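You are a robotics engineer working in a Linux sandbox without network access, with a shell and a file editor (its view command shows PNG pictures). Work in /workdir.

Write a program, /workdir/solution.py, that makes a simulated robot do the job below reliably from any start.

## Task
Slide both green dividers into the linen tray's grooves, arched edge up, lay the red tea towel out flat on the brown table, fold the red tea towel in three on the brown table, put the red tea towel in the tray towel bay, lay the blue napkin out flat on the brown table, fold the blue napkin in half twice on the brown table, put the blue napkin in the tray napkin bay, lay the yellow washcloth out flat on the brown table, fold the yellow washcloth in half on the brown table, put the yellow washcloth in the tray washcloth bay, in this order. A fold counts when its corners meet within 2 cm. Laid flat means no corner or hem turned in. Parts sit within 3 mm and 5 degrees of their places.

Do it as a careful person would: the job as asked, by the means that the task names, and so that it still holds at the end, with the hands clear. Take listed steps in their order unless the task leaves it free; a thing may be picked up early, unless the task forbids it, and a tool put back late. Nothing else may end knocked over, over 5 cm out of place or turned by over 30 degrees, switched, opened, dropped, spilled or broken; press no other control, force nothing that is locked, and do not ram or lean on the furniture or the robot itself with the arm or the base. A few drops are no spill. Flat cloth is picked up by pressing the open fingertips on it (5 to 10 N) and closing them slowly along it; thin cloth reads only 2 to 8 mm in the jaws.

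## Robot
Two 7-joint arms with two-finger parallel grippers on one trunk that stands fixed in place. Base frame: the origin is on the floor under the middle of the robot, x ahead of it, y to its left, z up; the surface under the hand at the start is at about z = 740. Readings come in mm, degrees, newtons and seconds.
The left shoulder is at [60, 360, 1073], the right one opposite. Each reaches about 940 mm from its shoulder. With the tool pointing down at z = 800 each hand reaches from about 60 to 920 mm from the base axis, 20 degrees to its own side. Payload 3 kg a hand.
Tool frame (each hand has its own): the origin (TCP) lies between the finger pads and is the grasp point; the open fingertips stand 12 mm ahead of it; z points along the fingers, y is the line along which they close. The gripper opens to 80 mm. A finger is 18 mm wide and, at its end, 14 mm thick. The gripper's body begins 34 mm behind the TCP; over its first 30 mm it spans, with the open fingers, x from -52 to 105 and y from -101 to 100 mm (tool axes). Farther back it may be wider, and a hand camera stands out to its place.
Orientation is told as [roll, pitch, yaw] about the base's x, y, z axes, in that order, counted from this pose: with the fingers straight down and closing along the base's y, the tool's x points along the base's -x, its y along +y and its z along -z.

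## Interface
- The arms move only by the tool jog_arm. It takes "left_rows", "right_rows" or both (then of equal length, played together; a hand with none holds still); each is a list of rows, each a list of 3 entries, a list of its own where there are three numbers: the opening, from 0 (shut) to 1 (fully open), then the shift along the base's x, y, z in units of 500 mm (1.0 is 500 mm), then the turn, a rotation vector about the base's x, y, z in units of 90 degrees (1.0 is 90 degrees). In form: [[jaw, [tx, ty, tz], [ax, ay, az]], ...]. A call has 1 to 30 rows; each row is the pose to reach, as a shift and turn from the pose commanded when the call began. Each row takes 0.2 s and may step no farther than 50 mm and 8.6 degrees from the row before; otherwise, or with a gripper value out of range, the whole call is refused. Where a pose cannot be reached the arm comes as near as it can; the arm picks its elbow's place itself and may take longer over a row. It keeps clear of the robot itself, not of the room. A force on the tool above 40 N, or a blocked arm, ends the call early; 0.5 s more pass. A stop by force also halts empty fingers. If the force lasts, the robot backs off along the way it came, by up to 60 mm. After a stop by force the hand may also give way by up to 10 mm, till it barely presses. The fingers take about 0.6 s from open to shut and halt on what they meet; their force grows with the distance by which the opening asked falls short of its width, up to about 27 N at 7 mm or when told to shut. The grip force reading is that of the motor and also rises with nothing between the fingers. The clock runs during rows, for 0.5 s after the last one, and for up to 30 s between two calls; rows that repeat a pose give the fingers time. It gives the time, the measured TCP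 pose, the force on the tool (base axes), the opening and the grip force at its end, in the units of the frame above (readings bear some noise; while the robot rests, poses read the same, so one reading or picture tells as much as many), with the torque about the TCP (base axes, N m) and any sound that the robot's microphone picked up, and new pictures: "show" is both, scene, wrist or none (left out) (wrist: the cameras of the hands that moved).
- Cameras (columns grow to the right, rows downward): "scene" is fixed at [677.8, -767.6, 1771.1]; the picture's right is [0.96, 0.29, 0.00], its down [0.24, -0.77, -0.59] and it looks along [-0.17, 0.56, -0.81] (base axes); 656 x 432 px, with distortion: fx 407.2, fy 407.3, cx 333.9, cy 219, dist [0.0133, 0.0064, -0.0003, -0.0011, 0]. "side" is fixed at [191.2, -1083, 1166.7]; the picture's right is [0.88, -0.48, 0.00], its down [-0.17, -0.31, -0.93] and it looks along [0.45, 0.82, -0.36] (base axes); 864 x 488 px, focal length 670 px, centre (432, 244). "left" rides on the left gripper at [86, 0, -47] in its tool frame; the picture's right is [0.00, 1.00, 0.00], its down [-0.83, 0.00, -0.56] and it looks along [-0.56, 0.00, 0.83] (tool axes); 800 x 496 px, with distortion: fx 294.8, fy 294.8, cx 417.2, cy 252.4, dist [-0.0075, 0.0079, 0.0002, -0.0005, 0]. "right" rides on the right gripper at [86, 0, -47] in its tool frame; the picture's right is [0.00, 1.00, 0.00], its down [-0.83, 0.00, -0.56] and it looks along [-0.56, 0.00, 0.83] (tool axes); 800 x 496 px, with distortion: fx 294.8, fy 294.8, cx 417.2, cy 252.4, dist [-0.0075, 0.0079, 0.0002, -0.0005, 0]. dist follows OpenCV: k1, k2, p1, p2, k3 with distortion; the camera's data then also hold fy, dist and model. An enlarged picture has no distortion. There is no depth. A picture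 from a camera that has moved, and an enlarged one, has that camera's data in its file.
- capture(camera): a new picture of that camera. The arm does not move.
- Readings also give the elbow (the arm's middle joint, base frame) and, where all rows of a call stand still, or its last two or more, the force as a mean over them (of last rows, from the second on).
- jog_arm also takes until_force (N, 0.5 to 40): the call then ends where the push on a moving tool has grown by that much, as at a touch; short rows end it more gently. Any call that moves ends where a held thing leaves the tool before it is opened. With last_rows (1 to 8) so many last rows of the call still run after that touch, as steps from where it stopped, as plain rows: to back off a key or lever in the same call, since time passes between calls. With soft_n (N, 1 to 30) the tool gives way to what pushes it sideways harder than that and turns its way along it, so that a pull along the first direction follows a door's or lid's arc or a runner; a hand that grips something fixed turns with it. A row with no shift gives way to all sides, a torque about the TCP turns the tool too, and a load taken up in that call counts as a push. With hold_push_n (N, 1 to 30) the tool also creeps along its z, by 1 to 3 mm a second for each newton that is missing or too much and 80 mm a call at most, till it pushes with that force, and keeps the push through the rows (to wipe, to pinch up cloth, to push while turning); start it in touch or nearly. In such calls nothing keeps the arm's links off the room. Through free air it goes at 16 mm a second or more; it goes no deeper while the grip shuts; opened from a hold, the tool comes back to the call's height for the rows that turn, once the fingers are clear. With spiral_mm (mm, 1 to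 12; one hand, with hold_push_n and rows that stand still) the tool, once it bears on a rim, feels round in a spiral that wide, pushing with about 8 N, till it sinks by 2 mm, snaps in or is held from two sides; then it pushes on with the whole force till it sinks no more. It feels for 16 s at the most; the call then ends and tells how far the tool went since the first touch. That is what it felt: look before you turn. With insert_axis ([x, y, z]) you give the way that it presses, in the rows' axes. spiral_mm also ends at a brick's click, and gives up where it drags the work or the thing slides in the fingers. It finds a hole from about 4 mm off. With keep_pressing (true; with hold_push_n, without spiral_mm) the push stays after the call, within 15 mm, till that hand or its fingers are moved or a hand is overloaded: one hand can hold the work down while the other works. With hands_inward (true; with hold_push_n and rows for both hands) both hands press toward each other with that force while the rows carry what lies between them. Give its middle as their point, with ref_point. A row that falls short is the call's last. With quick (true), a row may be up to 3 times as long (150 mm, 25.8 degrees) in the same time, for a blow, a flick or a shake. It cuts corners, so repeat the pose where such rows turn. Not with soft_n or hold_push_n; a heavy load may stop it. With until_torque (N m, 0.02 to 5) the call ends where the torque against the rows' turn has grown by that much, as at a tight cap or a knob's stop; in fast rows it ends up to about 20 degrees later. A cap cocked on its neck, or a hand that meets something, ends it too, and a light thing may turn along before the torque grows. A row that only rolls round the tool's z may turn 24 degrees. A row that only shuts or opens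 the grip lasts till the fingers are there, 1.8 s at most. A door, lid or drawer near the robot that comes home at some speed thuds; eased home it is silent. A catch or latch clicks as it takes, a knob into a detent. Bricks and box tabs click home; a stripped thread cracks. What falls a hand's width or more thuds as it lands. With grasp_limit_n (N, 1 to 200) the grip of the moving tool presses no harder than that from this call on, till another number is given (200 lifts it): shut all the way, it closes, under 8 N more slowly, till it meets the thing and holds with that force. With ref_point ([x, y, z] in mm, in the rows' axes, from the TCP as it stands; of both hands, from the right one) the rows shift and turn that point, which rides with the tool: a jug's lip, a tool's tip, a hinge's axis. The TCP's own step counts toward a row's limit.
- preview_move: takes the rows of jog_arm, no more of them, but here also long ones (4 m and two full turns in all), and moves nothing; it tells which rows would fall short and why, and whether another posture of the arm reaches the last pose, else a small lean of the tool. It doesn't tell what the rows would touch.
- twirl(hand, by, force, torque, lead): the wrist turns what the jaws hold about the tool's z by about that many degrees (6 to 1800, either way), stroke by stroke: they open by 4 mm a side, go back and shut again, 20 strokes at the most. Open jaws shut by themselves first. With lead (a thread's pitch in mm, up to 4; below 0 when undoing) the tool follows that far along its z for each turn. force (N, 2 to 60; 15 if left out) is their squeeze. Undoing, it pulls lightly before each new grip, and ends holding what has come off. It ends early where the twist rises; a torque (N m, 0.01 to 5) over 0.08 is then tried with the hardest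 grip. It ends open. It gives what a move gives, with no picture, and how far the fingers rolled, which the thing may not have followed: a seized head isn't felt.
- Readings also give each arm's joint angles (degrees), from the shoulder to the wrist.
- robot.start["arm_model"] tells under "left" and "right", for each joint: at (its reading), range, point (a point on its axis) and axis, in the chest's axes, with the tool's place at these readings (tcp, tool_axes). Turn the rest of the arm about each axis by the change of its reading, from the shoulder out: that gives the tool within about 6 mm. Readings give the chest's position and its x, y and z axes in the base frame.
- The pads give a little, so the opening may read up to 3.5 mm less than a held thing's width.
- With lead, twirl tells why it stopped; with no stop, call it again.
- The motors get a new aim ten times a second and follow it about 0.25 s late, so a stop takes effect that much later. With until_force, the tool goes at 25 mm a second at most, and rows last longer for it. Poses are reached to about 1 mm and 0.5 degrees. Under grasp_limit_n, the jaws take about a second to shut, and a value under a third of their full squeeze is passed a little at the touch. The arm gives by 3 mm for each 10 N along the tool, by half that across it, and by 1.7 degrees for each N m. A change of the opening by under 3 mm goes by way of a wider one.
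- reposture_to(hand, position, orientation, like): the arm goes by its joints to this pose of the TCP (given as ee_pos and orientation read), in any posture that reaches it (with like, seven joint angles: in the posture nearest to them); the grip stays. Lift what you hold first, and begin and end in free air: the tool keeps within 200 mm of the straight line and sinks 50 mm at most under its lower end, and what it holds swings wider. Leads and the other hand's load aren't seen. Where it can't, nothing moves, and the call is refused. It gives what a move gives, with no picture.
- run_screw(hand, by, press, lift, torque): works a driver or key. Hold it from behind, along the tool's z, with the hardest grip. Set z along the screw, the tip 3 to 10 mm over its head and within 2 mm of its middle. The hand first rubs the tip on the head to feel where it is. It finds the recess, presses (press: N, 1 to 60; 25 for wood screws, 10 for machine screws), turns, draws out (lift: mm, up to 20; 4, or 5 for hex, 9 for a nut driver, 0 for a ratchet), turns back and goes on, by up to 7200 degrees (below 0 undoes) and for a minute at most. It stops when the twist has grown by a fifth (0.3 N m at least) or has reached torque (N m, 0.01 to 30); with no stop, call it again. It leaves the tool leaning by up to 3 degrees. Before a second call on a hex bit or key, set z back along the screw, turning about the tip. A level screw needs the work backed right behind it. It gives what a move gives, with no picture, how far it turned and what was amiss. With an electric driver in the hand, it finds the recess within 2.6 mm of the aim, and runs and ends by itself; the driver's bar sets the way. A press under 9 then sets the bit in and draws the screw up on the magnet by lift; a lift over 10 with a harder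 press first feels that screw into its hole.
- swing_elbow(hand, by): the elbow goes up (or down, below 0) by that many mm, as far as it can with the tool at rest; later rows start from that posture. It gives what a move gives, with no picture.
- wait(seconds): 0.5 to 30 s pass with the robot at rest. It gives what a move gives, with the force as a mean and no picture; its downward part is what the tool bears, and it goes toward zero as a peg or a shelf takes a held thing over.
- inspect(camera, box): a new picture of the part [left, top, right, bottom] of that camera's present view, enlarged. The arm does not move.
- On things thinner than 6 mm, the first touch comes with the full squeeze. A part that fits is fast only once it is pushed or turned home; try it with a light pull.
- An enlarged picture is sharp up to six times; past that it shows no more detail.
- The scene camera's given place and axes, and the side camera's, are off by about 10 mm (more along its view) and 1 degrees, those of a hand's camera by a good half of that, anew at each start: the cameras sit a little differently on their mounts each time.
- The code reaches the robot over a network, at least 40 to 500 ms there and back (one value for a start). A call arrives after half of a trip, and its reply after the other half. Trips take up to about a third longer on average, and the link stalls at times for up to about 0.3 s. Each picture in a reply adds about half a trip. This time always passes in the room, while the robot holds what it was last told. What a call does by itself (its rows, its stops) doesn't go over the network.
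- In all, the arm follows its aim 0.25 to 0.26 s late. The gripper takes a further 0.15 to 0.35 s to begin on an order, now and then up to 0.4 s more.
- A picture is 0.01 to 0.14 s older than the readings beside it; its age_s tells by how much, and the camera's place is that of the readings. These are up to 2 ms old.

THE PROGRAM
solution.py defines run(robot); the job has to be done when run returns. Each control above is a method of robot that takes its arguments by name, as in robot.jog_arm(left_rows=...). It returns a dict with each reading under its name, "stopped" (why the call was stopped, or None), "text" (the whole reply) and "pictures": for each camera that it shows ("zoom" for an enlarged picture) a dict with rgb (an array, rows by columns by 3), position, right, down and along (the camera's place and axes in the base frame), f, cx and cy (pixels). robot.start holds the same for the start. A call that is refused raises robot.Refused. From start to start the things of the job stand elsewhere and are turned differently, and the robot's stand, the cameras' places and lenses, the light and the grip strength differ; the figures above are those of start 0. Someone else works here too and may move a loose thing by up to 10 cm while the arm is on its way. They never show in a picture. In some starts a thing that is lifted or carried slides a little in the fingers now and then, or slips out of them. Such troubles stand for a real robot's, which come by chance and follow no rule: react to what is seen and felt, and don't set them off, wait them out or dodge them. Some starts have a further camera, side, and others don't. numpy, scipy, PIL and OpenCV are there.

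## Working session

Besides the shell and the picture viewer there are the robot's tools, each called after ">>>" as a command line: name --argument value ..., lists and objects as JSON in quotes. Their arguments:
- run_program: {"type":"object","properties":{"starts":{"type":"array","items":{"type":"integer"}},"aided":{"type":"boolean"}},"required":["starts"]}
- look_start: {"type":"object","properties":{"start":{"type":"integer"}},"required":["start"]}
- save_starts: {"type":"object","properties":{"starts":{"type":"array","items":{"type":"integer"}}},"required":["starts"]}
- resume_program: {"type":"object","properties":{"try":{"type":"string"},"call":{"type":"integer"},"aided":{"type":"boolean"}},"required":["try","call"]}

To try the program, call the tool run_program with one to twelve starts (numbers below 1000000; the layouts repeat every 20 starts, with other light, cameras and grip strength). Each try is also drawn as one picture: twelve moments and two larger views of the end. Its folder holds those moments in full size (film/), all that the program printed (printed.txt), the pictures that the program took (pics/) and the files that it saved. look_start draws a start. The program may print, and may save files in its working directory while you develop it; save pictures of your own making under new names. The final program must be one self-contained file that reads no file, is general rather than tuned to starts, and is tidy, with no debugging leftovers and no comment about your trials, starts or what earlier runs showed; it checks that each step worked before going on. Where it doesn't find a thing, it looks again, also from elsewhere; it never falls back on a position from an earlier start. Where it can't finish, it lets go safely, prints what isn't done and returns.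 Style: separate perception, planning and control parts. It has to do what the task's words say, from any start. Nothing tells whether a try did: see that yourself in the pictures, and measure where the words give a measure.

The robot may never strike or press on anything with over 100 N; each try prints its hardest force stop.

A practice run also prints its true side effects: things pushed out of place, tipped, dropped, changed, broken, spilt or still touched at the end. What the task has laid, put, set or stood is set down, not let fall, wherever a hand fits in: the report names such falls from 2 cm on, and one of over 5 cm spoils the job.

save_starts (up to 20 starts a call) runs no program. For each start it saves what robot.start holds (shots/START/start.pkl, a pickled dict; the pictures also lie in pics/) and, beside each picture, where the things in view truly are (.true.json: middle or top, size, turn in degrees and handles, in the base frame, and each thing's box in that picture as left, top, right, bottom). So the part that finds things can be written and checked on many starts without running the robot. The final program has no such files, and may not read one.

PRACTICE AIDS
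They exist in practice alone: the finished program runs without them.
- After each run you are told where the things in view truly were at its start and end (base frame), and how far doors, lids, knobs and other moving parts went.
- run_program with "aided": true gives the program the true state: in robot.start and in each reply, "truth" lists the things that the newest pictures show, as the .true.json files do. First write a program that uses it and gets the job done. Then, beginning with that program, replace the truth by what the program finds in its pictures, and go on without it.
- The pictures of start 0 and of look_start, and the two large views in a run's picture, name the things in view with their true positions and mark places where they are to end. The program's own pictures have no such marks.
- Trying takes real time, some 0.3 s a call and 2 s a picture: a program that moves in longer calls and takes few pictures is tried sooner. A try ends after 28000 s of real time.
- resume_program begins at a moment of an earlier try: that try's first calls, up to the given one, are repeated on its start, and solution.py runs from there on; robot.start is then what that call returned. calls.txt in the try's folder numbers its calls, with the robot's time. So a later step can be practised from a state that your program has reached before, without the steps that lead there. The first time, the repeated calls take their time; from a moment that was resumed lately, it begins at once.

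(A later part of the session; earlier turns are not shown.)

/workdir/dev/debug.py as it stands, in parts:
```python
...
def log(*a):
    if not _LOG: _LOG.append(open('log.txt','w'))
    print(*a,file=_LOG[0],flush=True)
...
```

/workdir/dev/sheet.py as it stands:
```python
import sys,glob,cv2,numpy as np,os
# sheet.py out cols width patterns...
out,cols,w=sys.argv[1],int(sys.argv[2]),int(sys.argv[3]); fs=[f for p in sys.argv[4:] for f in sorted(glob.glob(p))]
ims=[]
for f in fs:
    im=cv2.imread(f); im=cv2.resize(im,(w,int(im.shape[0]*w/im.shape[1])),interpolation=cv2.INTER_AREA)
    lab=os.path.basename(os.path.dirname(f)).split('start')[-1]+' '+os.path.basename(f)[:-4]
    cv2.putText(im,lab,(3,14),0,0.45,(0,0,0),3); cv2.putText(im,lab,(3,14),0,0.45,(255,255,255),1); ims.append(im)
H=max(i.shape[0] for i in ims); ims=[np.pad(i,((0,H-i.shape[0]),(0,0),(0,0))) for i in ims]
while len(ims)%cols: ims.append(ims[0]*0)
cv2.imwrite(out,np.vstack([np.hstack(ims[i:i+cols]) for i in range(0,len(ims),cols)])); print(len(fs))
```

View /workdir/v/a.png

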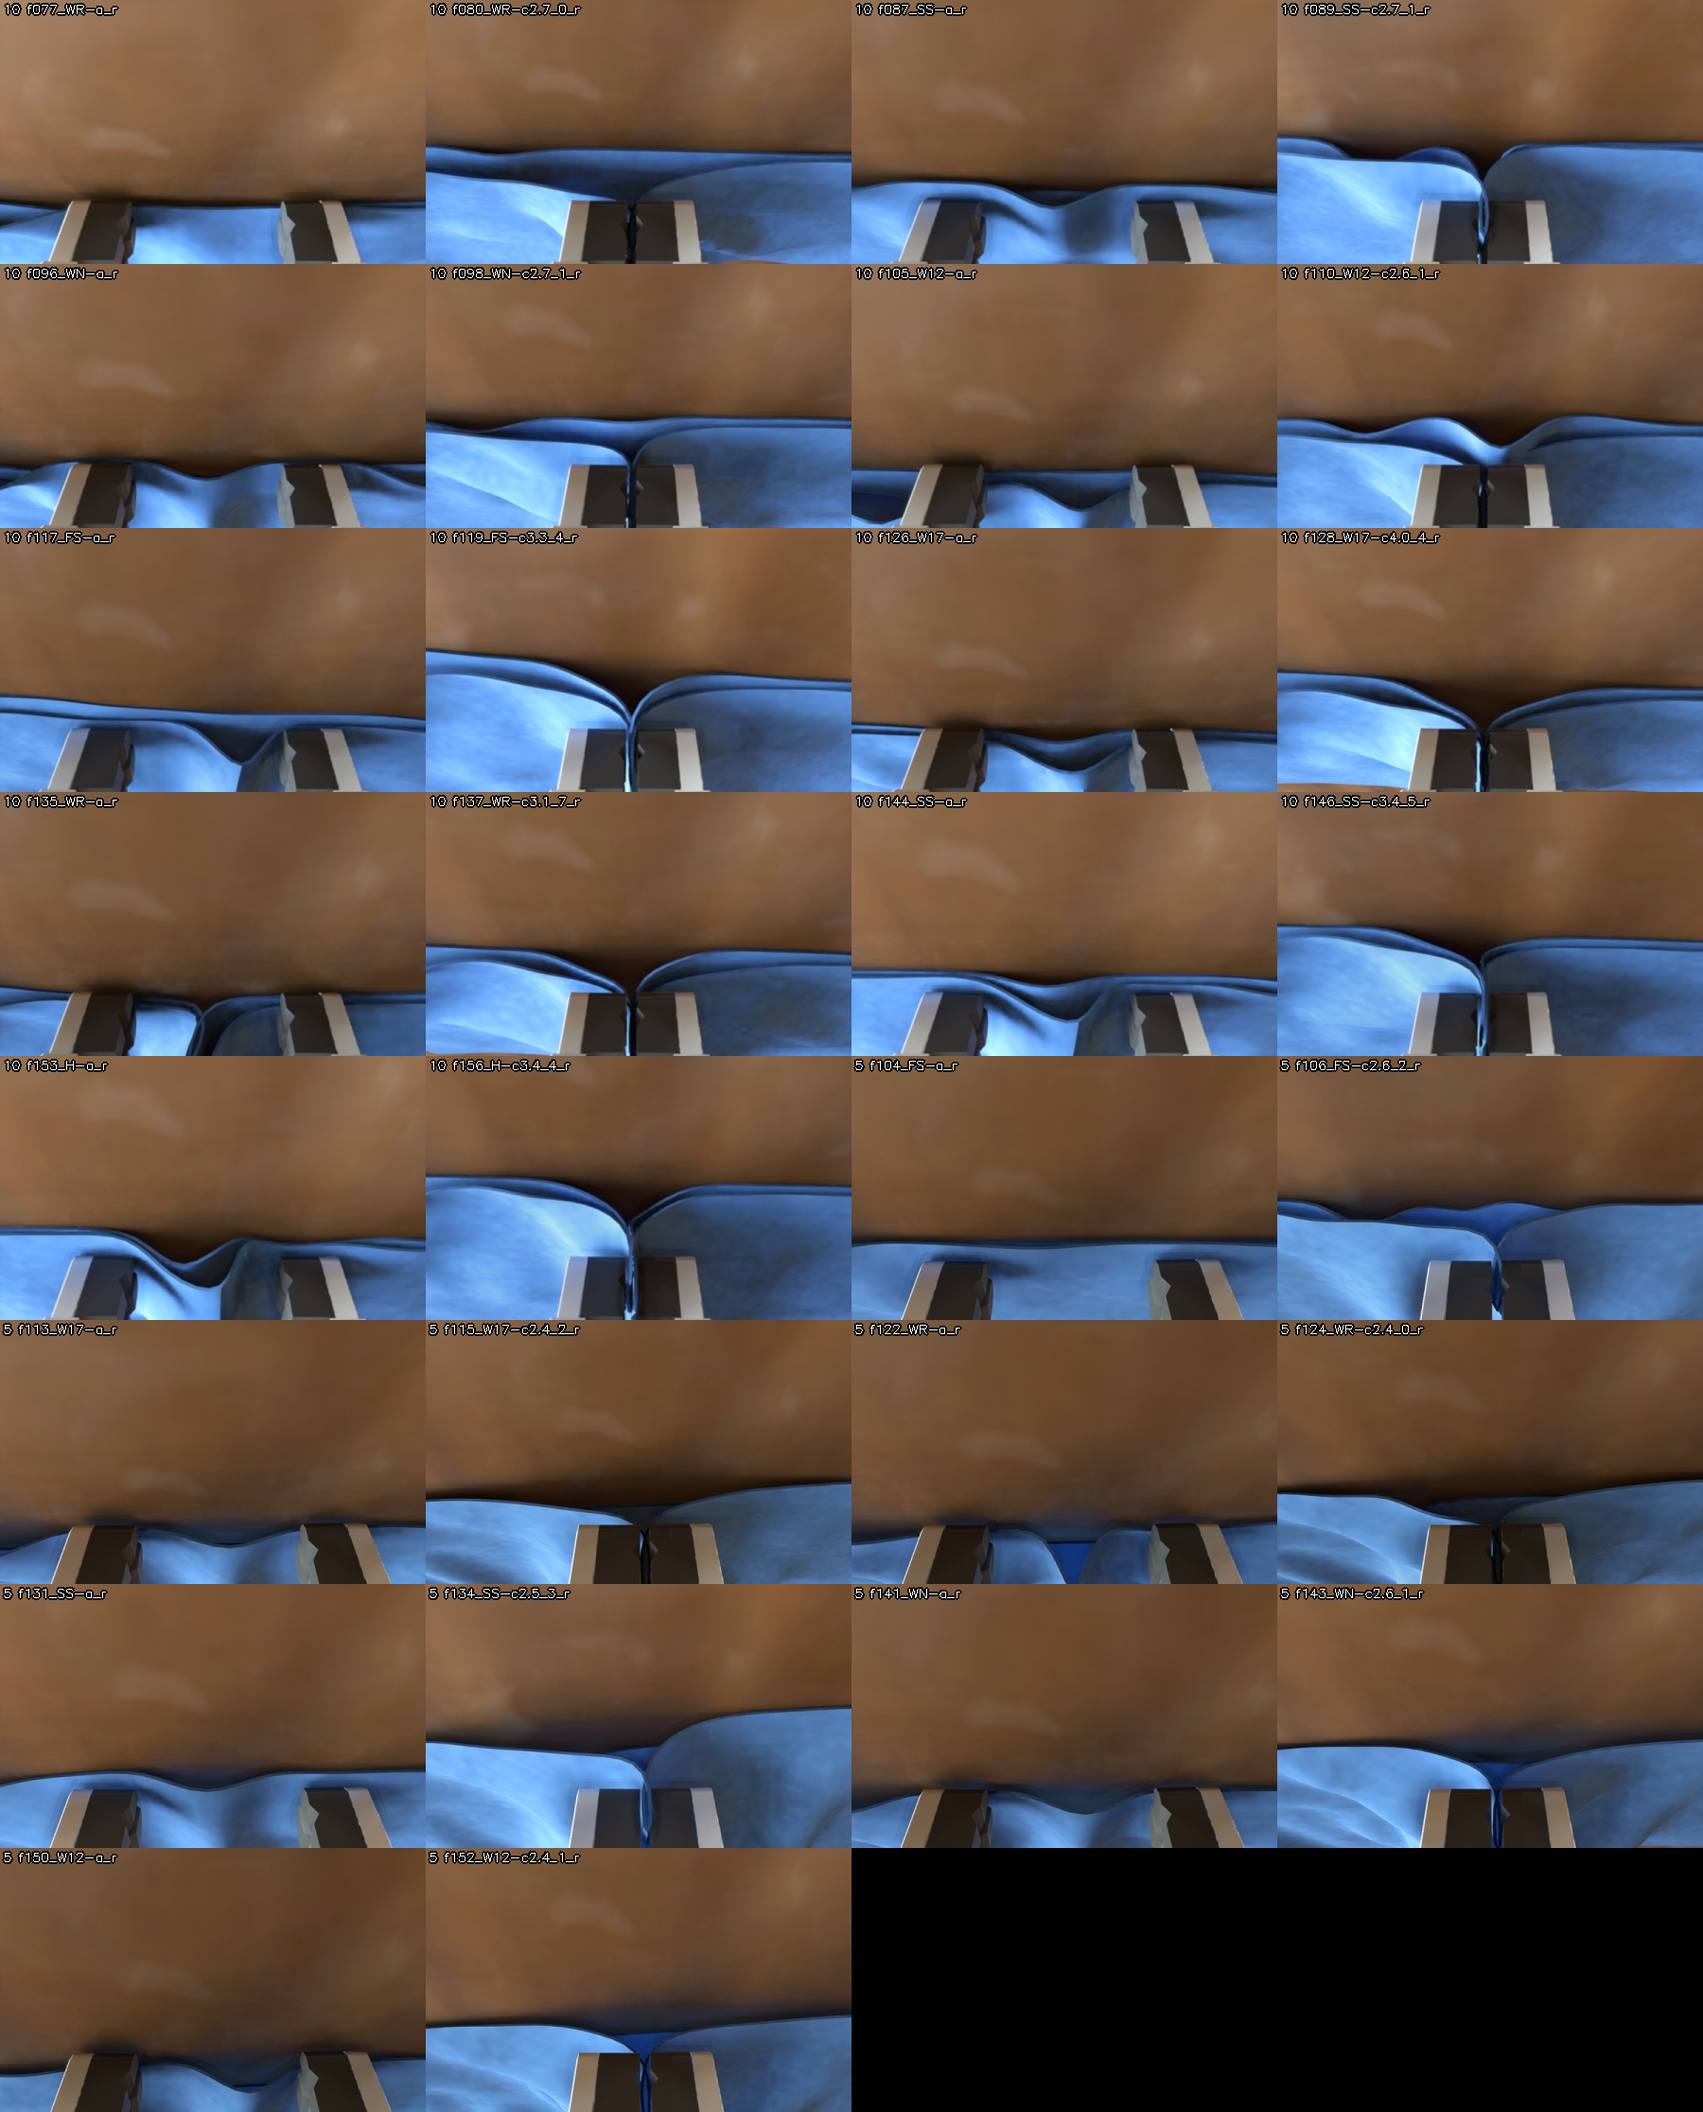

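View /workdir/v/b.png

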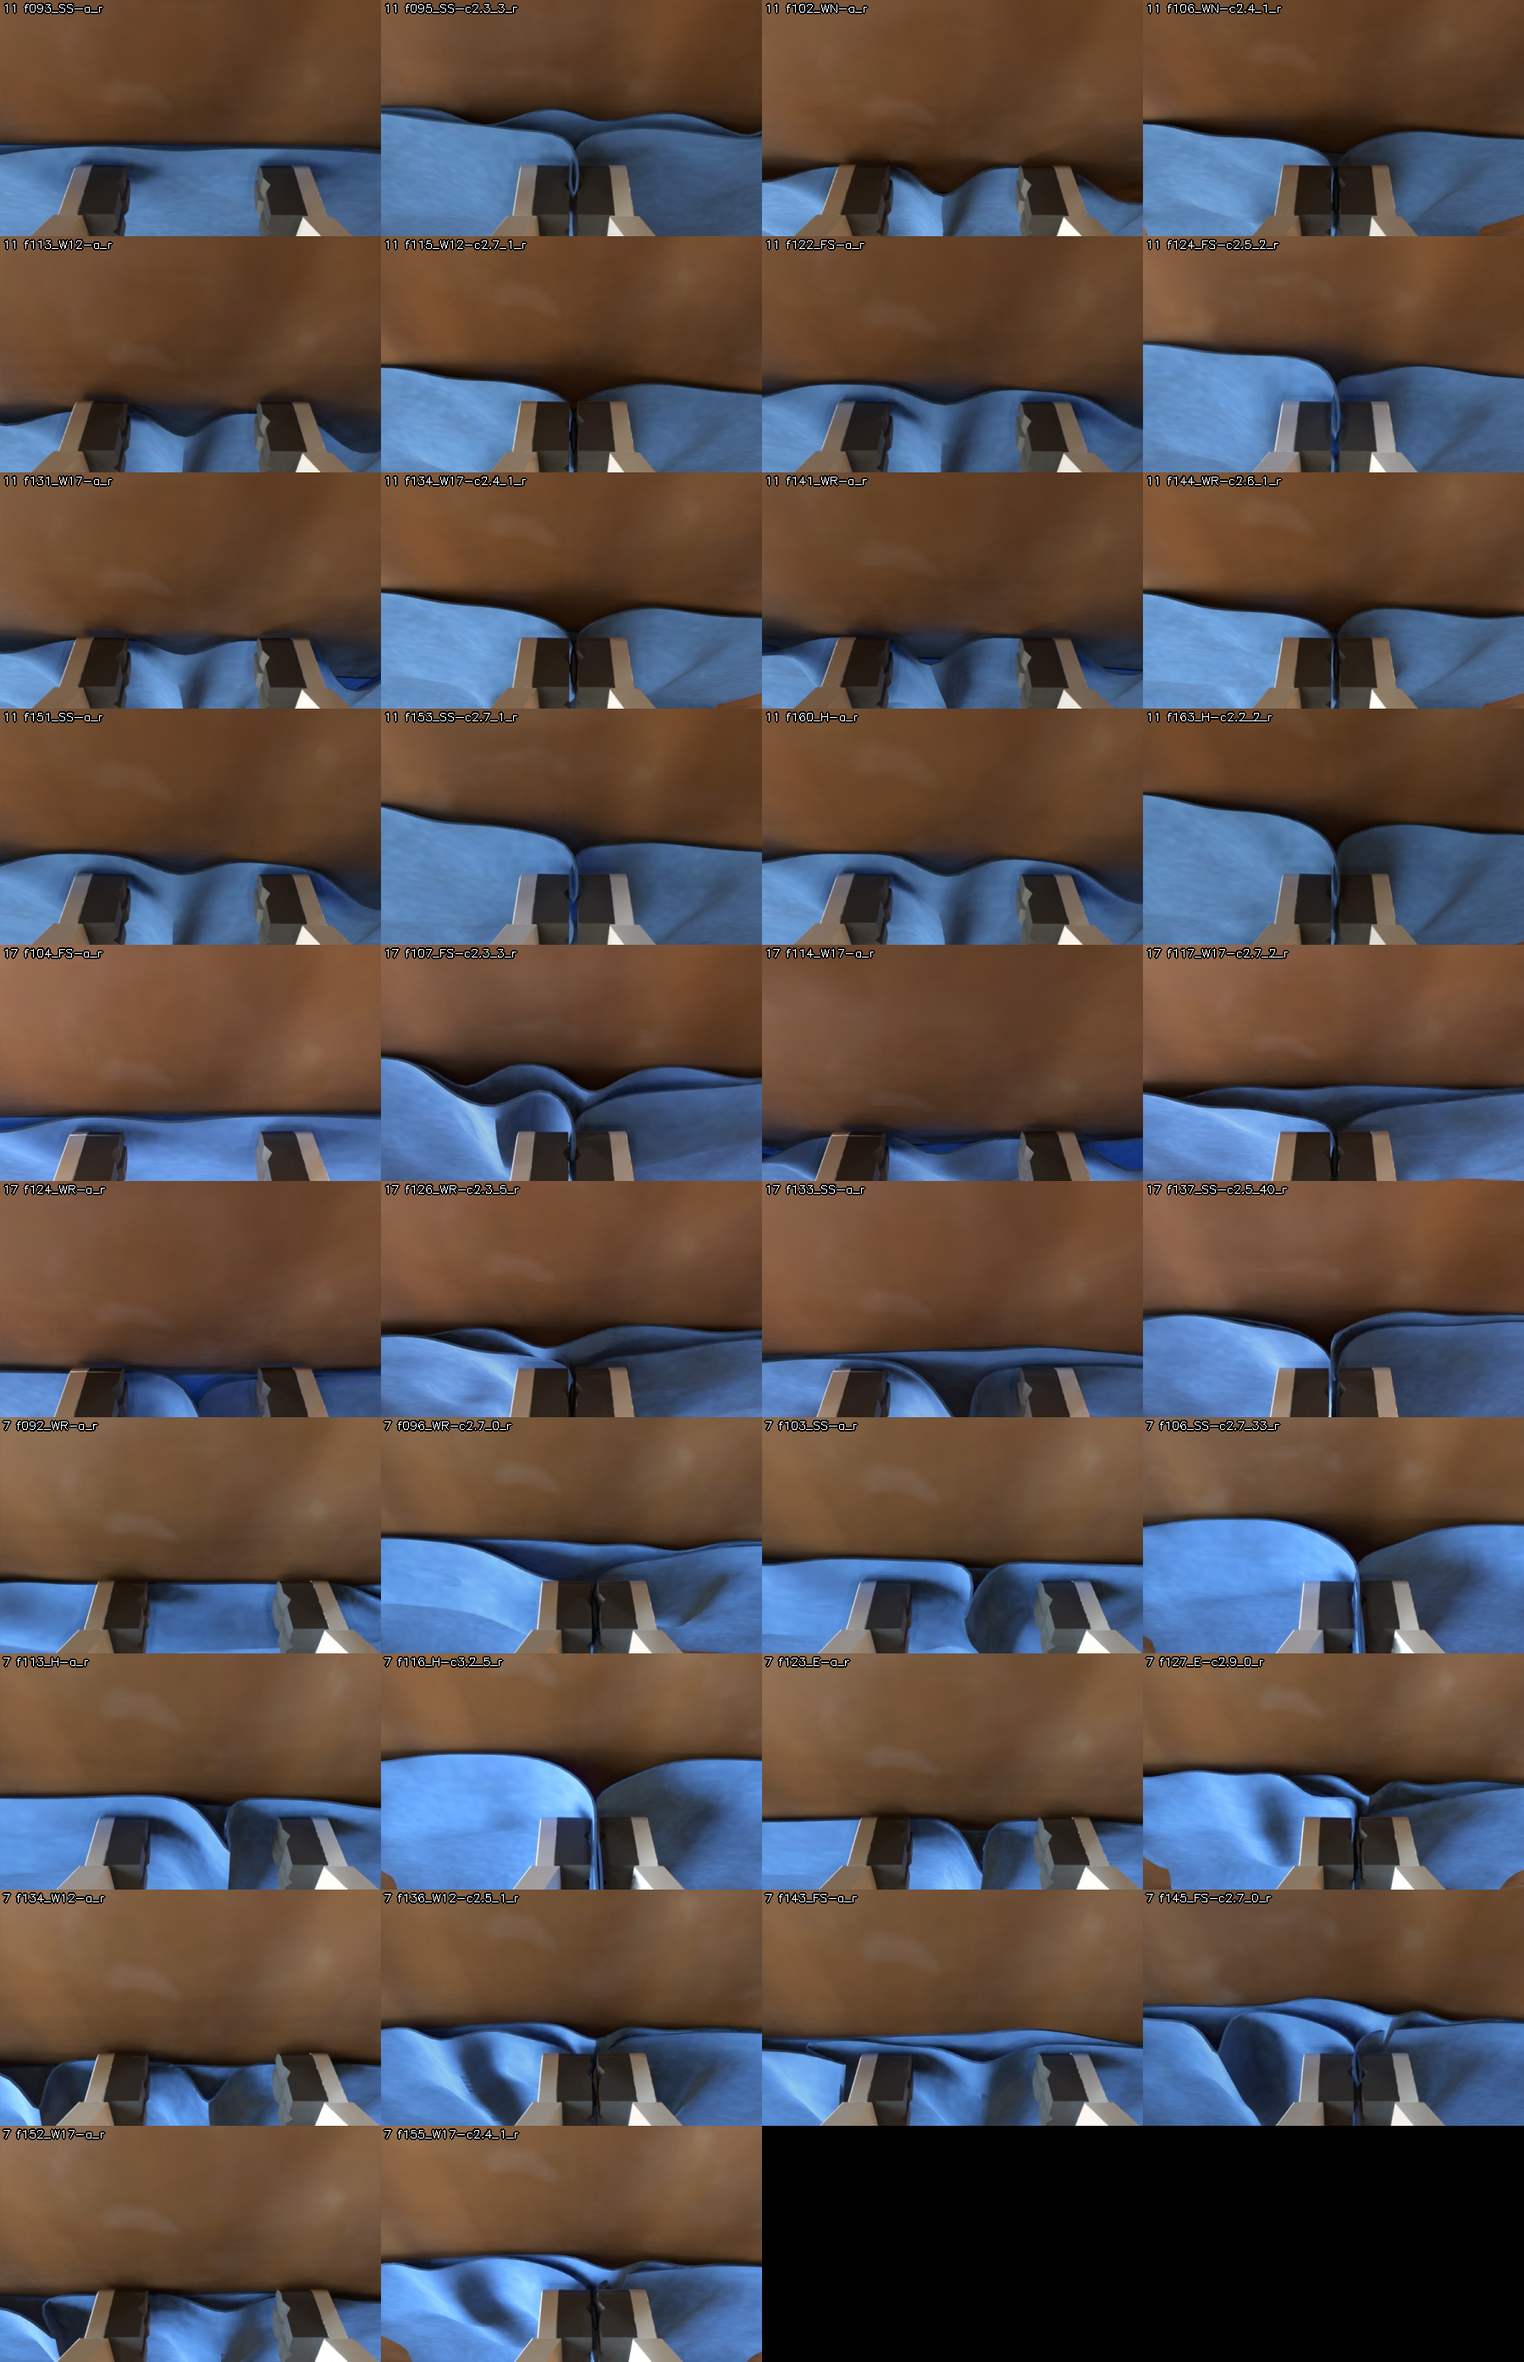

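```bash
cd /workdir; for s in 0 5 10 11 17 7; do grep "mid edge" runs/032_start$s/log.txt | head -2 | tr '\n' ' '; grep "FOLD" runs/032_start$s/log.txt; done; for s in 9 16; do grep -n "make_stow\|press<pinch\|PINCH\|lay_in" runs/032_start$s/log.txt | tail -12 | sed 's/J\[[^]]*\] E\[[^]]*\]//g' | cut -c1-230; done; python3 dev/sheet.py v/a.png 4 450 runs/032_start9/f*.jpg runs/032_start16/f*.jpg; grep -h -i "stop" runs/032_start0/log.txt | sed 's/J\[[^]]*\] E\[[^]]*\]//g' | cut -c1-330 | head -8
```

```text
NOTE mid edge left [np.float64(9.5), np.float64(9.0)] NOTE mid edge right [np.float64(15.0), np.float64(15.5)] NOTE FOLD blue 2 147 296 144 298 c15 b18 B308x149
NOTE mid edge left [np.float64(-0.5), np.float64(-2.0)] NOTE mid edge right [np.float64(16.0), np.float64(16.5)] NOTE FOLD blue 2 144 296 145 294 c5 b5 B305x148
NOTE mid edge left [np.float64(-2.5), np.float64(-4.5)] NOTE mid edge right [np.float64(16.0), np.float64(17.0)] NOTE FOLD blue 2 147 296 145 300 c6 b5 B303x148
NOTE mid edge left [np.float64(1.5), np.float64(-1.0)] NOTE mid edge right [np.float64(13.0), np.float64(13.5)] NOTE FOLD blue 2 147 297 145 297 c3 b3 B301x148
NOTE mid edge left [np.float64(0.0), np.float64(-1.0)] NOTE mid edge right [np.float64(15.5), np.float64(15.5)] NOTE FOLD blue 2 146 298 148 297 c7 b5 B301x150
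NOTE mid edge left [np.float64(0.0), np.float64(-2.5)] NOTE mid edge right [np.float64(12.5), np.float64(13.0)] NOTE FOLD blue 2 149 291 147 300 c3 b5 B303x151
123:[104] press<pinch t=328.7 hold inse  l:[488.4,292.7,755.2][-4.1,-0.1,-87.6] F[ 0.8 -1.9  9.3] w6.7 g26.7  r:[497.7,53.1,755.0][4.5,-0.1,92.1] F[0.7 0.6 9.7] w9.8 g38.1 
124:   PINCH make_stow True [6.7, 9.8]
125:[105] carry<lay_in t=331.5  l:[426.1,291.7,940.2][-0.2,0.1,-88.2] F[ 0.3 -4.4  0.6] w6.3 g25.4  r:[437.5,47.1,938.7][0.2,0.0,92.4] F[-0.6  5.   0. ] w9.6 g34.6 
126:NOTE lay_in leg [6.3, 9.6]
127:[106] carry<lay_in t=339.0  l:[515.3,-354.6,865.9][9.6,-14.9,-91.5] F[ 0.2 -5.5  0. ] w6.3 g26.1  r:[516.3,-602.5,864.2][-0.1,0.0,90.2] F[ 0.7  5.1 -0.2] w9.2 g32.7 
128:[107] carry<lay_in t=339.9  l:[515.1,-354.7,865.8][9.7,-14.9,-91.5] F[-0.2 -5.3 -0.3] w6.3 g26.1  r:[516.4,-602.4,864.1][0.0,-0.1,89.9] F[0.5 5.3 0.4] w9.1 g33.3 
129:NOTE lay_in leg [6.3, 9.1]
130:[108] carry<lay_in t=343.6  l:[408.5,-356.2,774.5][1.9,-3.8,-89.7] F[ 1.1 -1.6  0.8] w6.3 g25.7  r:[406.5,-601.9,775.6][-0.1,0.0,89.9] F[0.2 1.3 1.2] w9.1 g32.6 
131:NOTE lay_in leg [6.3, 9.1]
132:[109] back_off<lay_in t=346.8  l:[390.2,-356.4,774.4][1.5,-3.8,-89.7] F[-0.3  0.3  0.3] w40.4 g0.1  r:[391.8,-602.3,775.6][-0.1,0.0,90.2] F[0.5 0.  0.6] w39.9 g0.1 
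134:[110] back_off<lay_in t=350.0  l:[381.2,-356.8,822.0][1.5,-3.5,-89.7] F[ 0.7  0.6 -0.2] w20.3 g0.1  r:[382.0,-602.9,823.1][-0.2,0.0,90.2] F[-0.3 -0.2 -0.8] w19.9 g0.2 
135:[111] back_off<lay_in t=351.9  l:[382.9,-356.1,902.2][1.5,-3.5,-89.7] F[ 0.  -0.5  0.6] w20.3 g0.1  r:[381.9,-601.7,902.8][-0.2,0.0,90.2] F[-0.3 -1.1  0.3] w19.9 g0.1 
107:[90] press<pinch t=282.8 hold inse  l:[493.2,289.9,755.2][-4.1,-0.2,-89.8] F[ 0.9 -0.4  8.3] w3.8 g7.9  r:[495.2,52.0,755.1][4.3,-0.4,90.2] F[ 2.8 -0.3  9.8] w10.1 g34.5 
108:   PINCH make_stow True [3.8, 10.1]
109:[91] carry<lay_in t=285.7  l:[433.2,293.7,939.7][-0.5,0.1,-89.7] F[ 0.  -1.1 -0.5] w3.7 g7.0  r:[433.4,48.9,939.0][0.0,0.3,90.0] F[ 0.5 -0.2 -0.1] w8.8 g30.4 
110:NOTE lay_in leg [3.7, 8.8]
111:[92] carry<lay_in t=294.0  l:[517.1,-360.6,866.2][10.7,-16.8,-91.4] F[-0.6 -0.5  0. ] w3.7 g7.1  r:[517.2,-604.8,864.9][0.1,0.4,90.2] F[ 0.   0.5 -1. ] w8.8 g30.4 
112:[93] carry<lay_in t=295.7  l:[517.1,-360.6,865.8][10.7,-16.8,-91.4] F[ 0.1  0.5 -0.8] w3.7 g7.4  r:[518.3,-604.5,864.8][0.1,0.4,90.2] F[-0.5  0.4 -0.7] w8.8 g30.5 
113:NOTE lay_in leg [3.7, 8.8]
114:[94] carry<lay_in t=299.5  l:[408.5,-358.4,776.0][1.6,-3.5,-90.1] F[-0.1 -0.2  0.2] w3.7 g6.8  r:[408.0,-603.0,774.8][0.2,0.0,90.1] F[-0.2  1.2 -0.7] w8.8 g30.4 
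115:NOTE lay_in leg [3.7, 8.8]
116:[95] back_off<lay_in t=302.9  l:[391.0,-358.0,774.8][1.6,-3.4,-90.0] F[ 0.1  0.5 -0.1] w39.9 g0.0  r:[392.8,-602.4,774.2][0.1,0.0,90.1] F[ 0.5 -0.4  0.9] w39.5 g0.0 
118:[96] back_off<lay_in t=305.8  l:[380.4,-358.0,823.8][1.6,-3.4,-90.0] F[-0.2  0.1  0. ] w20.2 g0.1  r:[382.3,-602.5,821.1][0.1,0.0,90.2] F[-0.3 -0.1  0. ] w19.9 g0.0 
119:[97] back_off<lay_in t=306.9  l:[380.5,-357.6,903.3][1.6,-3.4,-90.0] F[ 1.1 -0.2 -1.2] w20.2 g0.0  r:[384.8,-600.5,901.9][0.2,0.1,90.1] F[-0.1 -0.5 -0.1] w19.9 g0.0 
16
[48] spread<open_out t=131.7 unti STOP in row 3 (left hand): the force on the tool changed by as much as was asked; the commanded p l:[400.7,358.1,1051.9][0.2,-0.3,-115.8] F[ 0.8 -2.  -0.8] w2.1 g11.9  r:[399.7,114.1,1050.5][-0.2,0.1,89.2] F[0.1 2.2 0.7] w1.6 g10.1 
[80] spread<open_out t=232.5 unti STOP in row 2 (left hand): the force on the tool changed by as much as was asked; the commanded p l:[398.4,356.9,1049.7][0.2,-0.6,-90.2] F[-0.1 -3.3  0.3] w2.2 g26.9  r:[398.7,118.5,1052.6][-0.4,0.0,89.7] F[ 0.7  3.6 -0.9] w2.0 g12.4 
[109] push<trial t=310.4 hold inse STOP in row 11 (right hand): the force on the tool passed its limit at 40 N (the readings are fro l:[554.5,208.2,755.2][0.0,-12.1,-89.7] F[-0.1  0.   1. ] w40.0 g0.1  r:[556.0,70.0,754.1][0.0,-11.6,90.0] F[-0.5 -0.1  1.2] w40.1 g0.0 
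[110] push<trial t=311.8 hold inse STOP in row 2 (right hand): the force on the tool passed its limit at 40 N (the readings are from l:[554.8,208.8,755.3][0.0,-12.1,-89.6] F[ 0.3 -0.1  0.7] w45.3 g2.0  r:[556.5,71.9,754.1][0.0,-11.7,89.9] F[-0.7 -0.1  0.2] w33.3 g0.0 
[111] push<trial t=314.6 hold inse gras STOP in row 6 (right hand): the force on the tool passed its limit at 40 N (the readings are from l:[555.1,207.9,755.2][0.1,-11.9,-90.2] F[ 0.7 -0.8  1.3] w28.8 g0.1  r:[555.4,75.7,753.8][0.0,-11.9,89.8] F[ 0.2  0.4 -0.3] w28.3 g0.1 
[112] push<trial t=316.0 hold inse gras STOP in row 2 (right hand): the force on the tool passed its limit at 40 N (the readings are from l:[554.7,208.5,755.4][0.1,-11.8,-90.2] F[ 0.2 -1.1  0.3] w22.8 g0.1  r:[556.1,74.5,753.8][0.0,-11.9,90.3] F[-0.5  0.4  0.6] w23.3 g0.2 
[140] push<trial t=383.5 hold inse STOP in row 5 (right hand): the held thing left the tool; the commanded pose is now the measured  l:[554.6,217.6,755.3][0.0,-11.7,-89.9] F[-0.7  0.5  0. ] w28.7 g0.1  r:[553.4,87.4,754.4][0.0,-16.9,90.0] F[-1.3 -0.7  0.6] w29.2 g0.0 
[141] push<trial t=386.1 hold inse gras STOP in row 6 (right hand): the force on the tool passed its limit at 40 N (the readings are from l:[555.0,217.1,755.3][0.2,-11.9,-90.0] F[-0.6 -0.4  0.7] w13.2 g0.0  r:[554.4,88.0,754.4][0.0,-16.8,90.0] F[-0.1  0.3 -0.1] w12.4 g0.1 
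```

View /workdir/v/a.png

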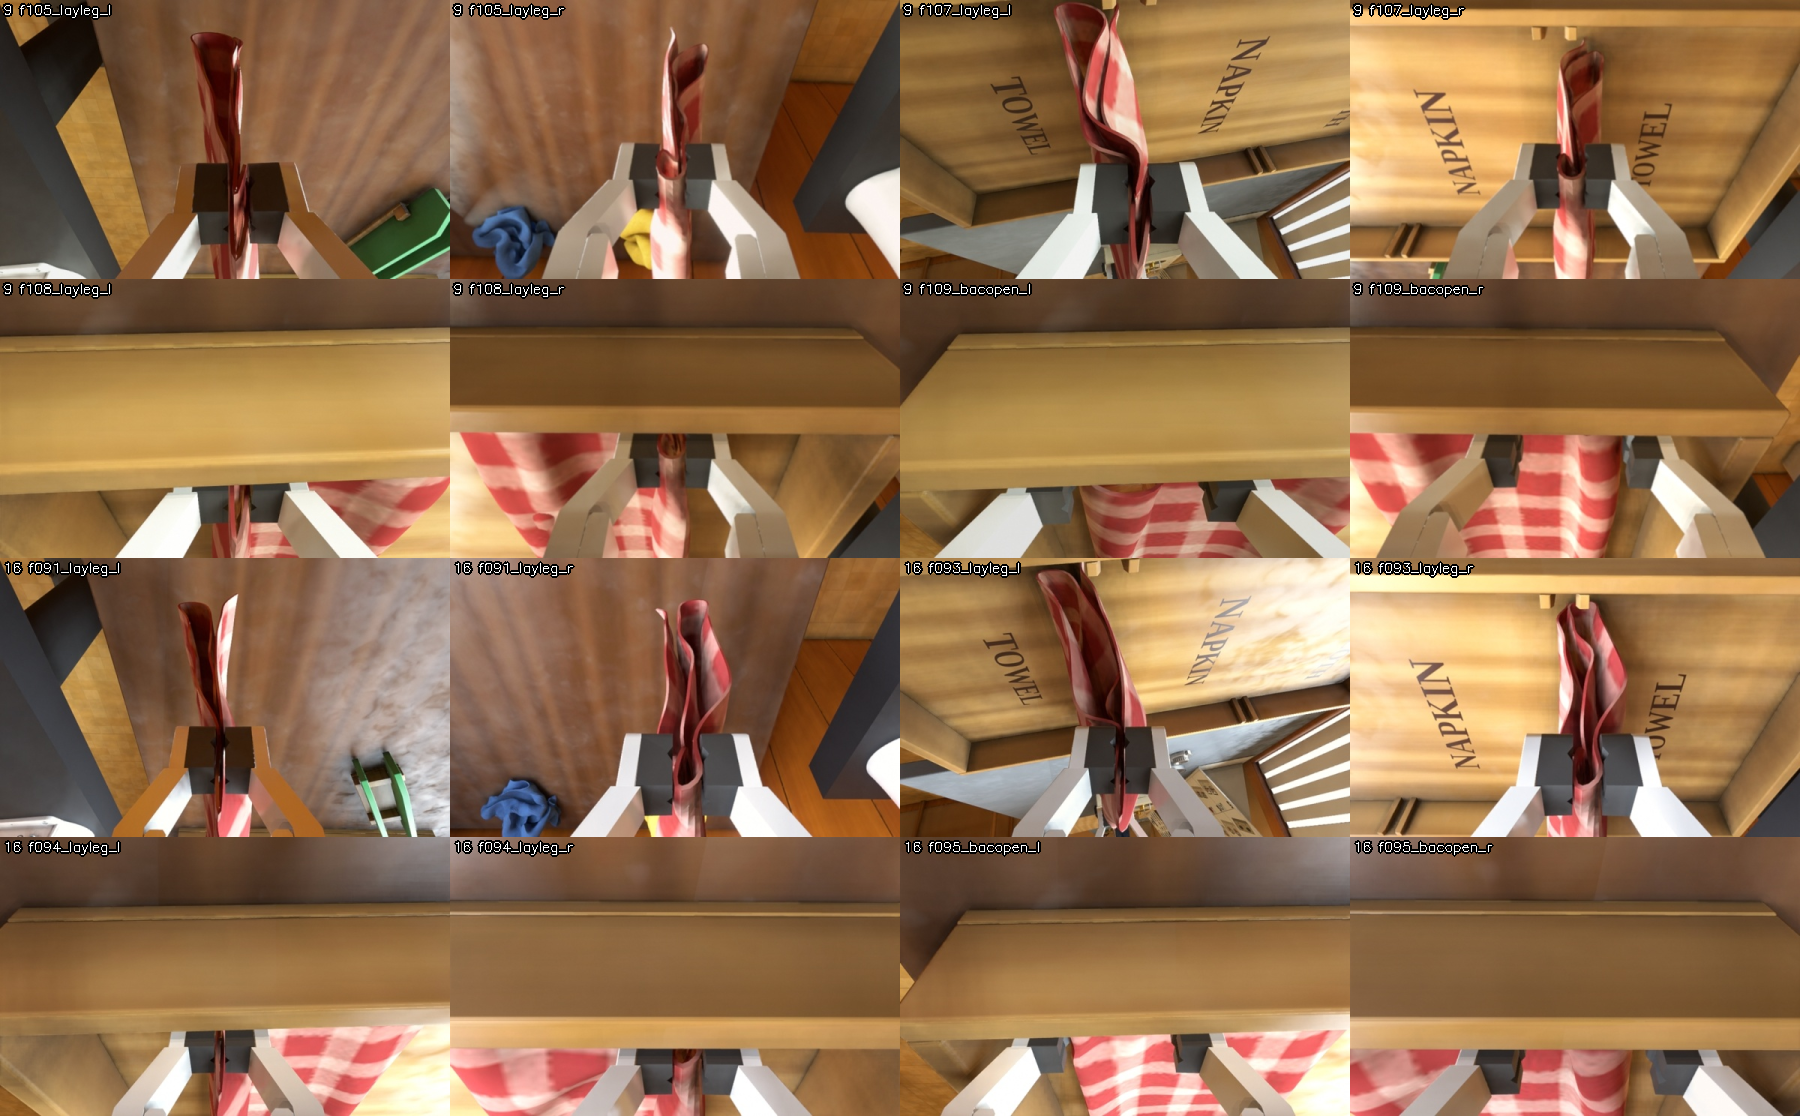

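```bash
cd /workdir; ls runs/03[01]_start*/c*_r.jpg | tr '\n' ' '; python3 - <<'E'
import cv2,glob,numpy as np
fs=[f for f in sorted(glob.glob('runs/03[012]_start*/c*_r.jpg'))]
out=[]
for f in fs:
    im=cv2.imread(f); b,g,r=[im[...,k].astype(float) for k in range(3)]
    m=(r>1.8*g)&(r>150)&(abs(g-b)<25)
    if m.sum()<5000: continue
    ys,xs=np.nonzero(m); y0=max(int(np.percentile(ys,.2))-15,0); sel=ys<y0+70; xc=int((xs[sel].min()+xs[sel].max())/2); x0=int(np.clip(xc-280,0,160))
    c=cv2.resize(im[y0:y0+100,x0:x0+560],(840,150),interpolation=cv2.INTER_CUBIC); c=(255*(c/255.)**.75).astype(np.uint8); cv2.putText(c,f[5:],(3,144),0,.5,(0,0,0),2); out.append(c)
if len(out)%2: out.append(out[-1]*0)
cv2.imwrite('v/a.png',np.vstack([np.hstack(out[i:i+2]) for i in range(0,len(out),2)]))
E
```

```text
runs/030_start0/c110_F_r.jpg runs/030_start0/c124_bay_r.jpg runs/030_start10/c110_F_r.jpg runs/030_start10/c124_bay_r.jpg runs/030_start11/c123_F_r.jpg runs/030_start11/c138_bay_r.jpg runs/030_start16/c107_F_r.jpg runs/030_start16/c113_bay_r.jpg runs/030_start17/c139_F_r.jpg runs/030_start5/c110_F_r.jpg runs/030_start5/c128_bay_r.jpg runs/030_start6/c121_F_r.jpg runs/030_start7/c110_F_r.jpg runs/030_start7/c124_bay_r.jpg runs/030_start9/c118_F_r.jpg runs/030_start9/c124_bay_r.jpg runs/031_start0/c111_F_r.jpg runs/031_start0/c125_bay_r.jpg runs/031_start10/c128_F_r.jpg runs/031_start10/c143_bay_r.jpg runs/031_start11/c112_F_r.jpg runs/031_start11/c126_bay_r.jpg runs/031_start15/c118_F_r.jpg runs/031_start15/c136_bay_r.jpg runs/031_start16/c107_F_r.jpg runs/031_start16/c125_bay_r.jpg runs/031_start17/c111_F_r.jpg runs/031_start17/c125_bay_r.jpg runs/031_start19/c107_F_r.jpg runs/031_start19/c126_bay_r.jpg runs/031_start4/c110_F_r.jpg runs/031_start4/c125_bay_r.jpg runs/031_start5/c124_F_r.jpg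 runs/031_start5/c138_bay_r.jpg runs/031_start6/c111_F_r.jpg runs/031_start6/c125_bay_r.jpg runs/031_start7/c113_F_r.jpg runs/031_start7/c128_bay_r.jpg runs/031_start9/c119_F_r.jpg runs/031_start9/c137_bay_r.jpg 
```

View /workdir/v/a.png

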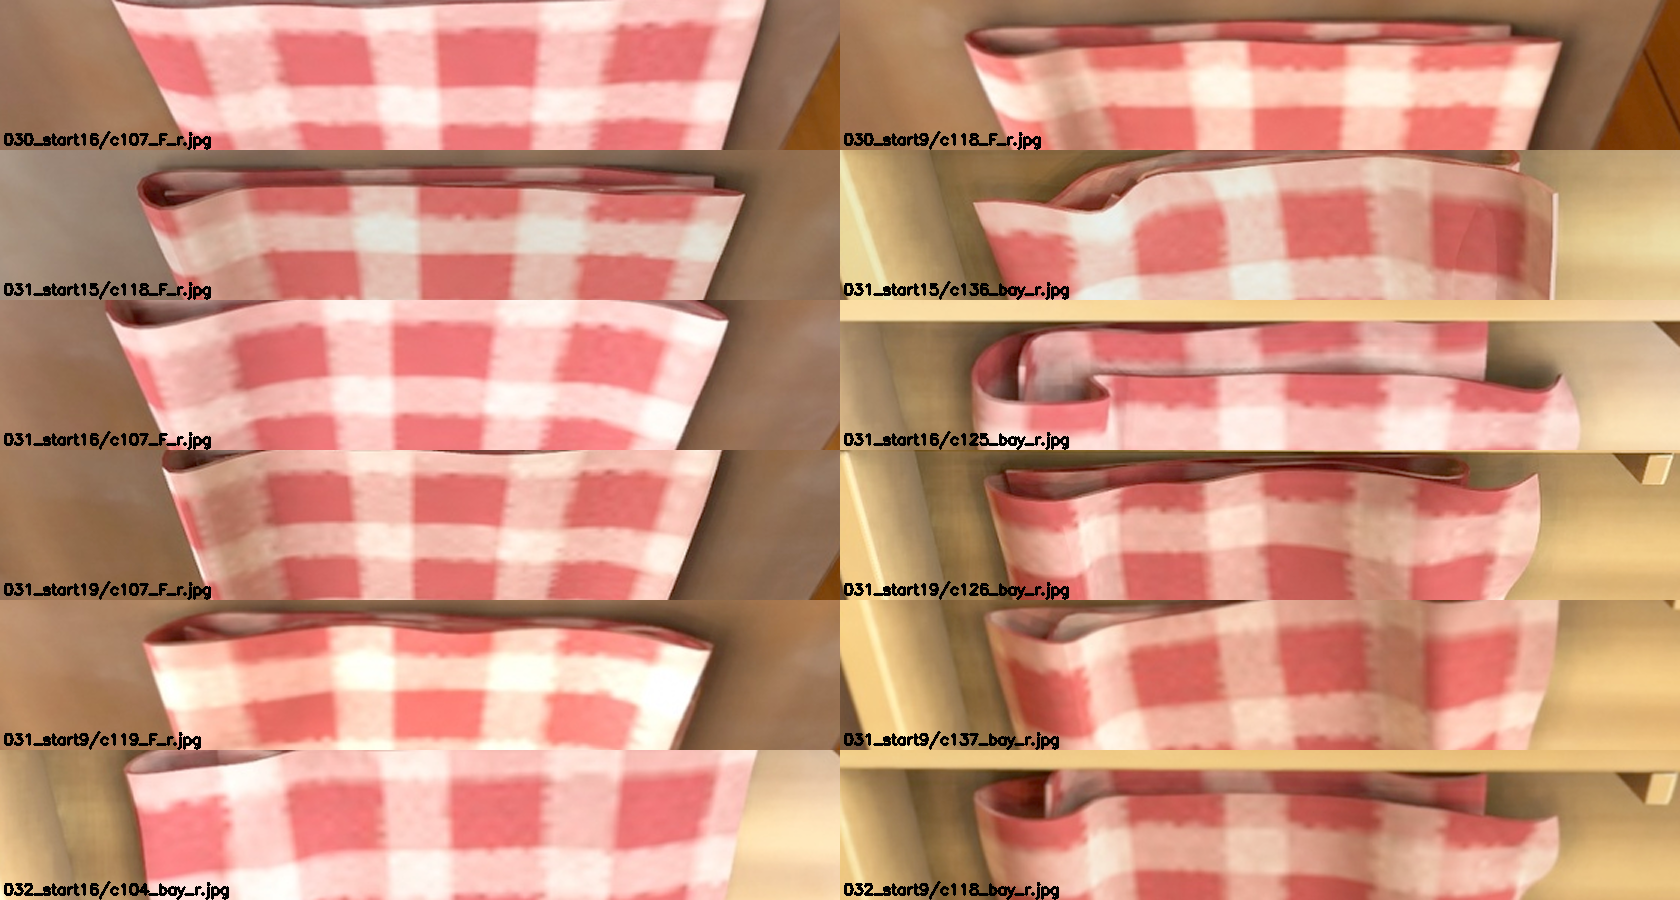

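```bash
cd /workdir; grep -h "^scene" runs/032_start*/log.txt | cut -c1-60 | awk '{printf "%.1f ",$2}'; echo; cat src/h_scene.py; grep -n "table_z" src/i_dividers.py; grep -h -B1 "PINCH" runs/03[012]_start*/log.txt | grep -c False; python3 - <<'E'
import glob,re
for f in sorted(glob.glob('runs/03[012]_start*/log.txt')+glob.glob('runs/02[5-9]_start*/log.txt')):
    L=open(f).read().split('\n')
    for i,l in enumerate(L):
        if 'PINCH' in l and 'False' in l:
            p=[x for x in L[max(i-6,0):i] if 'press<pinch' in x]
            if p: print(f[5:8],l.split()[1][:2],[(m[0],float(m[1])) for m in re.findall(r'([lr]):\[[^,]*,[^,]*,([^\]]*)\]\[[^\]]*\] F\[[^\]]*\] w([-\d.]*)',p[0] if 'make' in l else p[-1]) if float(m[2])<1.5],end='; ')
E
python3 dev/sheet.py v/a.png 4 420 runs/032_start0/o102b.jpg runs/032_start0/o163b.jpg $(ls runs/032_start10/o*b.jpg | tail -2)
```

```text
740.3 740.7 740.5 740.7 741.3 740.2 740.4 740.3 741.1 740.7 740.1 740.6 

# ======================================================================================
# Control: looking round
# ======================================================================================

HOME = {"left": Pose(vec(380, 430, 1080), tool()), "right": Pose(vec(380, -430, 1080), tool())}
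SURVEY_AT = {"left": vec(540, 250, NOMINAL_TABLE), "right": vec(600, -400, NOMINAL_TABLE)}
SURVEY_VIEWS = ((330, -45, 30), (330, -35, 0), (330, 35, 0), (330, 45, 30), (450, 0, 25))


class Scene:
    """What has been measured of the table and the tray."""

    def __init__(self, arms):
        self.arms = arms
        self.table_z = self.near_x = self.wall_y = self.tray = self.rest_at = self.rest_y = None
        self.first_views = {}

    def survey(self):
        """Calibrates both hand cameras on their halves of the table, and measures the table."""
        pictures = {hand: [] for hand in HANDS}
        for shift in (0, -60):
            for height, yaw, pitch in SURVEY_VIEWS:
                self.arms.move({hand: [viewpoint(SURVEY_AT[hand] + (shift, 0, 0), height, sign * yaw, pitch)]
                                for hand, sign in zip(HANDS, (-1, 1))}, hold=2, show="wrist")
                for hand in HANDS:
                    pictures[hand].append(self.arms.reading["pictures"].get(hand)
                                          or self.arms.picture(hand))
            results = {hand: calibrate(pictures[hand], SURVEY_AT[hand]) for hand in HANDS}
            if all(mount is not None for mount, _ in results.values()):
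                break
        else:
            raise Unfinished("the hand cameras found too little to calibrate on")
        for hand in HANDS:
            self.arms.mount[hand] = results[hand][0]
            self.first_views[hand] = View(pictures[hand][-1], results[hand][0])
        view = self.first_views["left"]
        self.table_z = table_height(results["left"][1])
        self.near_x = table_edge(view, self.table_z, 0, (180, 420), (-100, 500))
        self.wall_y = table_edge(view, self.table_z, 1, (500, 780), (self.near_x + 20, self.near_x + 400))
        self.find_tray(self.first_views["right"])

    def find_tray(self, view=None):
        """Searches the right half of the table for the tray, from several places if need be."""
        rim_z = self.table_z + TRAY_RIM
        for shift in ((0, 0), (0, -120), (-100, 0), (0, 140)):
            if view is None:
                pose = overhead("right", SURVEY_AT["right"] + (*shift, 0), 450, 0, 25)
                view = self.arms.view_from("right", pose)
            tray = fit_tray(view, rim_z, search_tray(view, rim_z))
            if tray and self.tray:
                self.tray = Tray(tray.middle, tray.angle + 180 * (tray.along @ self.tray.along < 0))
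            elif tray:
                self.tray = orient_tray(view, self.table_z + TRAY_FLOOR, tray)
            if tray:
                return
            view = None
        raise Unfinished("the tray was not found")

    def view_tray(self, spot_of, height, zoom):
        """A view from above a spot of the tray, on which the tray's pose is measured anew."""
        rim_z = self.table_z + TRAY_RIM
        for _ in range(3):
            facing = 180 + (self.tray.angle + 90) % 180 - 90
            pose = overhead("right", lifted(spot_of(self.tray), rim_z), height, facing)
            view = self.arms.view_from("right", pose, zoom)
            tray = fit_tray(view, rim_z, self.tray)
            if tray:
                self.tray = tray
                return view
            self.find_tray()
        raise Unfinished("the tray could not be measured")

13:        self.floor_z = scene.table_z + TRAY_FLOOR
14:        self.rim_z = scene.table_z + TRAY_RIM
116:        table_z = self.scene.table_z
121:            grasp = end_grasp(divider, table_z)
124:        grasp = crosswise_grasp(divider, table_z)
125:        goal = divider_on_table(divider, self.clear_spot, table_z)
136:        goal = divider_on_table(compose(arms.pose("right"), held), self.clear_spot, self.scene.table_z)
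151:            offer = Pose(lifted(self.clear_spot + (110, 92), self.scene.table_z + 150), tool(-90, 0, 90))
21
025 sp [('l', 754.1)]; 025 ma []; 025 ma []; 025 tr [('l', 754.6)]; 025 tr [('l', 755.5)]; 025 ma []; 025 ma []; 025 sp [('l', 754.2)]; 025 ma []; 025 ma []; 025 ma []; 025 ma []; 025 ma []; 025 ma []; 025 ma []; 025 ma []; 025 ma []; 025 ma []; 025 ma []; 025 ma []; 025 tr [('l', 754.8)]; 025 tr [('l', 754.0)]; 025 ma []; 025 tr [('l', 754.6)]; 025 ma []; 025 ma []; 025 sp [('l', 756.7)]; 025 ma []; 025 ma []; 025 ma []; 025 ma []; 025 tr [('l', 754.6)]; 025 ma []; 025 ma []; 025 tr [('l', 756.3)]; 025 ma []; 025 ma []; 025 ma []; 025 ma []; 025 ma []; 026 sp [('r', 754.0)]; 026 sp [('r', 754.5)]; 028 sp [('l', 754.3)]; 028 tr [('l', 754.5)]; 028 sp [('r', 754.2)]; 028 tr [('l', 753.9)]; 028 sp [('r', 754.0)]; 028 sp [('r', 753.6)]; 028 sp [('l', 754.5), ('r', 754.1)]; 029 sh [('l', 758.2)]; 029 sh [('l', 756.9)]; 029 sp [('r', 754.2)]; 029 sp [('l', 755.5)]; 029 tr [('l', 754.0)]; 029 sp [('l', 754.7)]; 030 tr [('l', 756.4)]; 030 sp [('r', 754.1)]; 030 sp [('l', 754.8)]; 030 sp [('r', 755.5)]; 030 ga []; 031 sp [('r', 755.0)]; 031 tr [('l', 758.8)]; 031 sp [('r', 758.8)]; 032 sp [('l', 753.9)]; 032 tr [('l', 758.9)]; 032 tr [('l', 761.8)]; 032 sp [('r', 757.3)]; 032 sp [('r', 754.2)]; 032 tr [('l', 759.0)]; 032 tr [('l', 760.8)]; 032 sp [('r', 758.9)]; 032 sp [('l', 757.0)]; 032 sp [('r', 753.6)]; 032 sp [('l', 754.1)]; 4
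```

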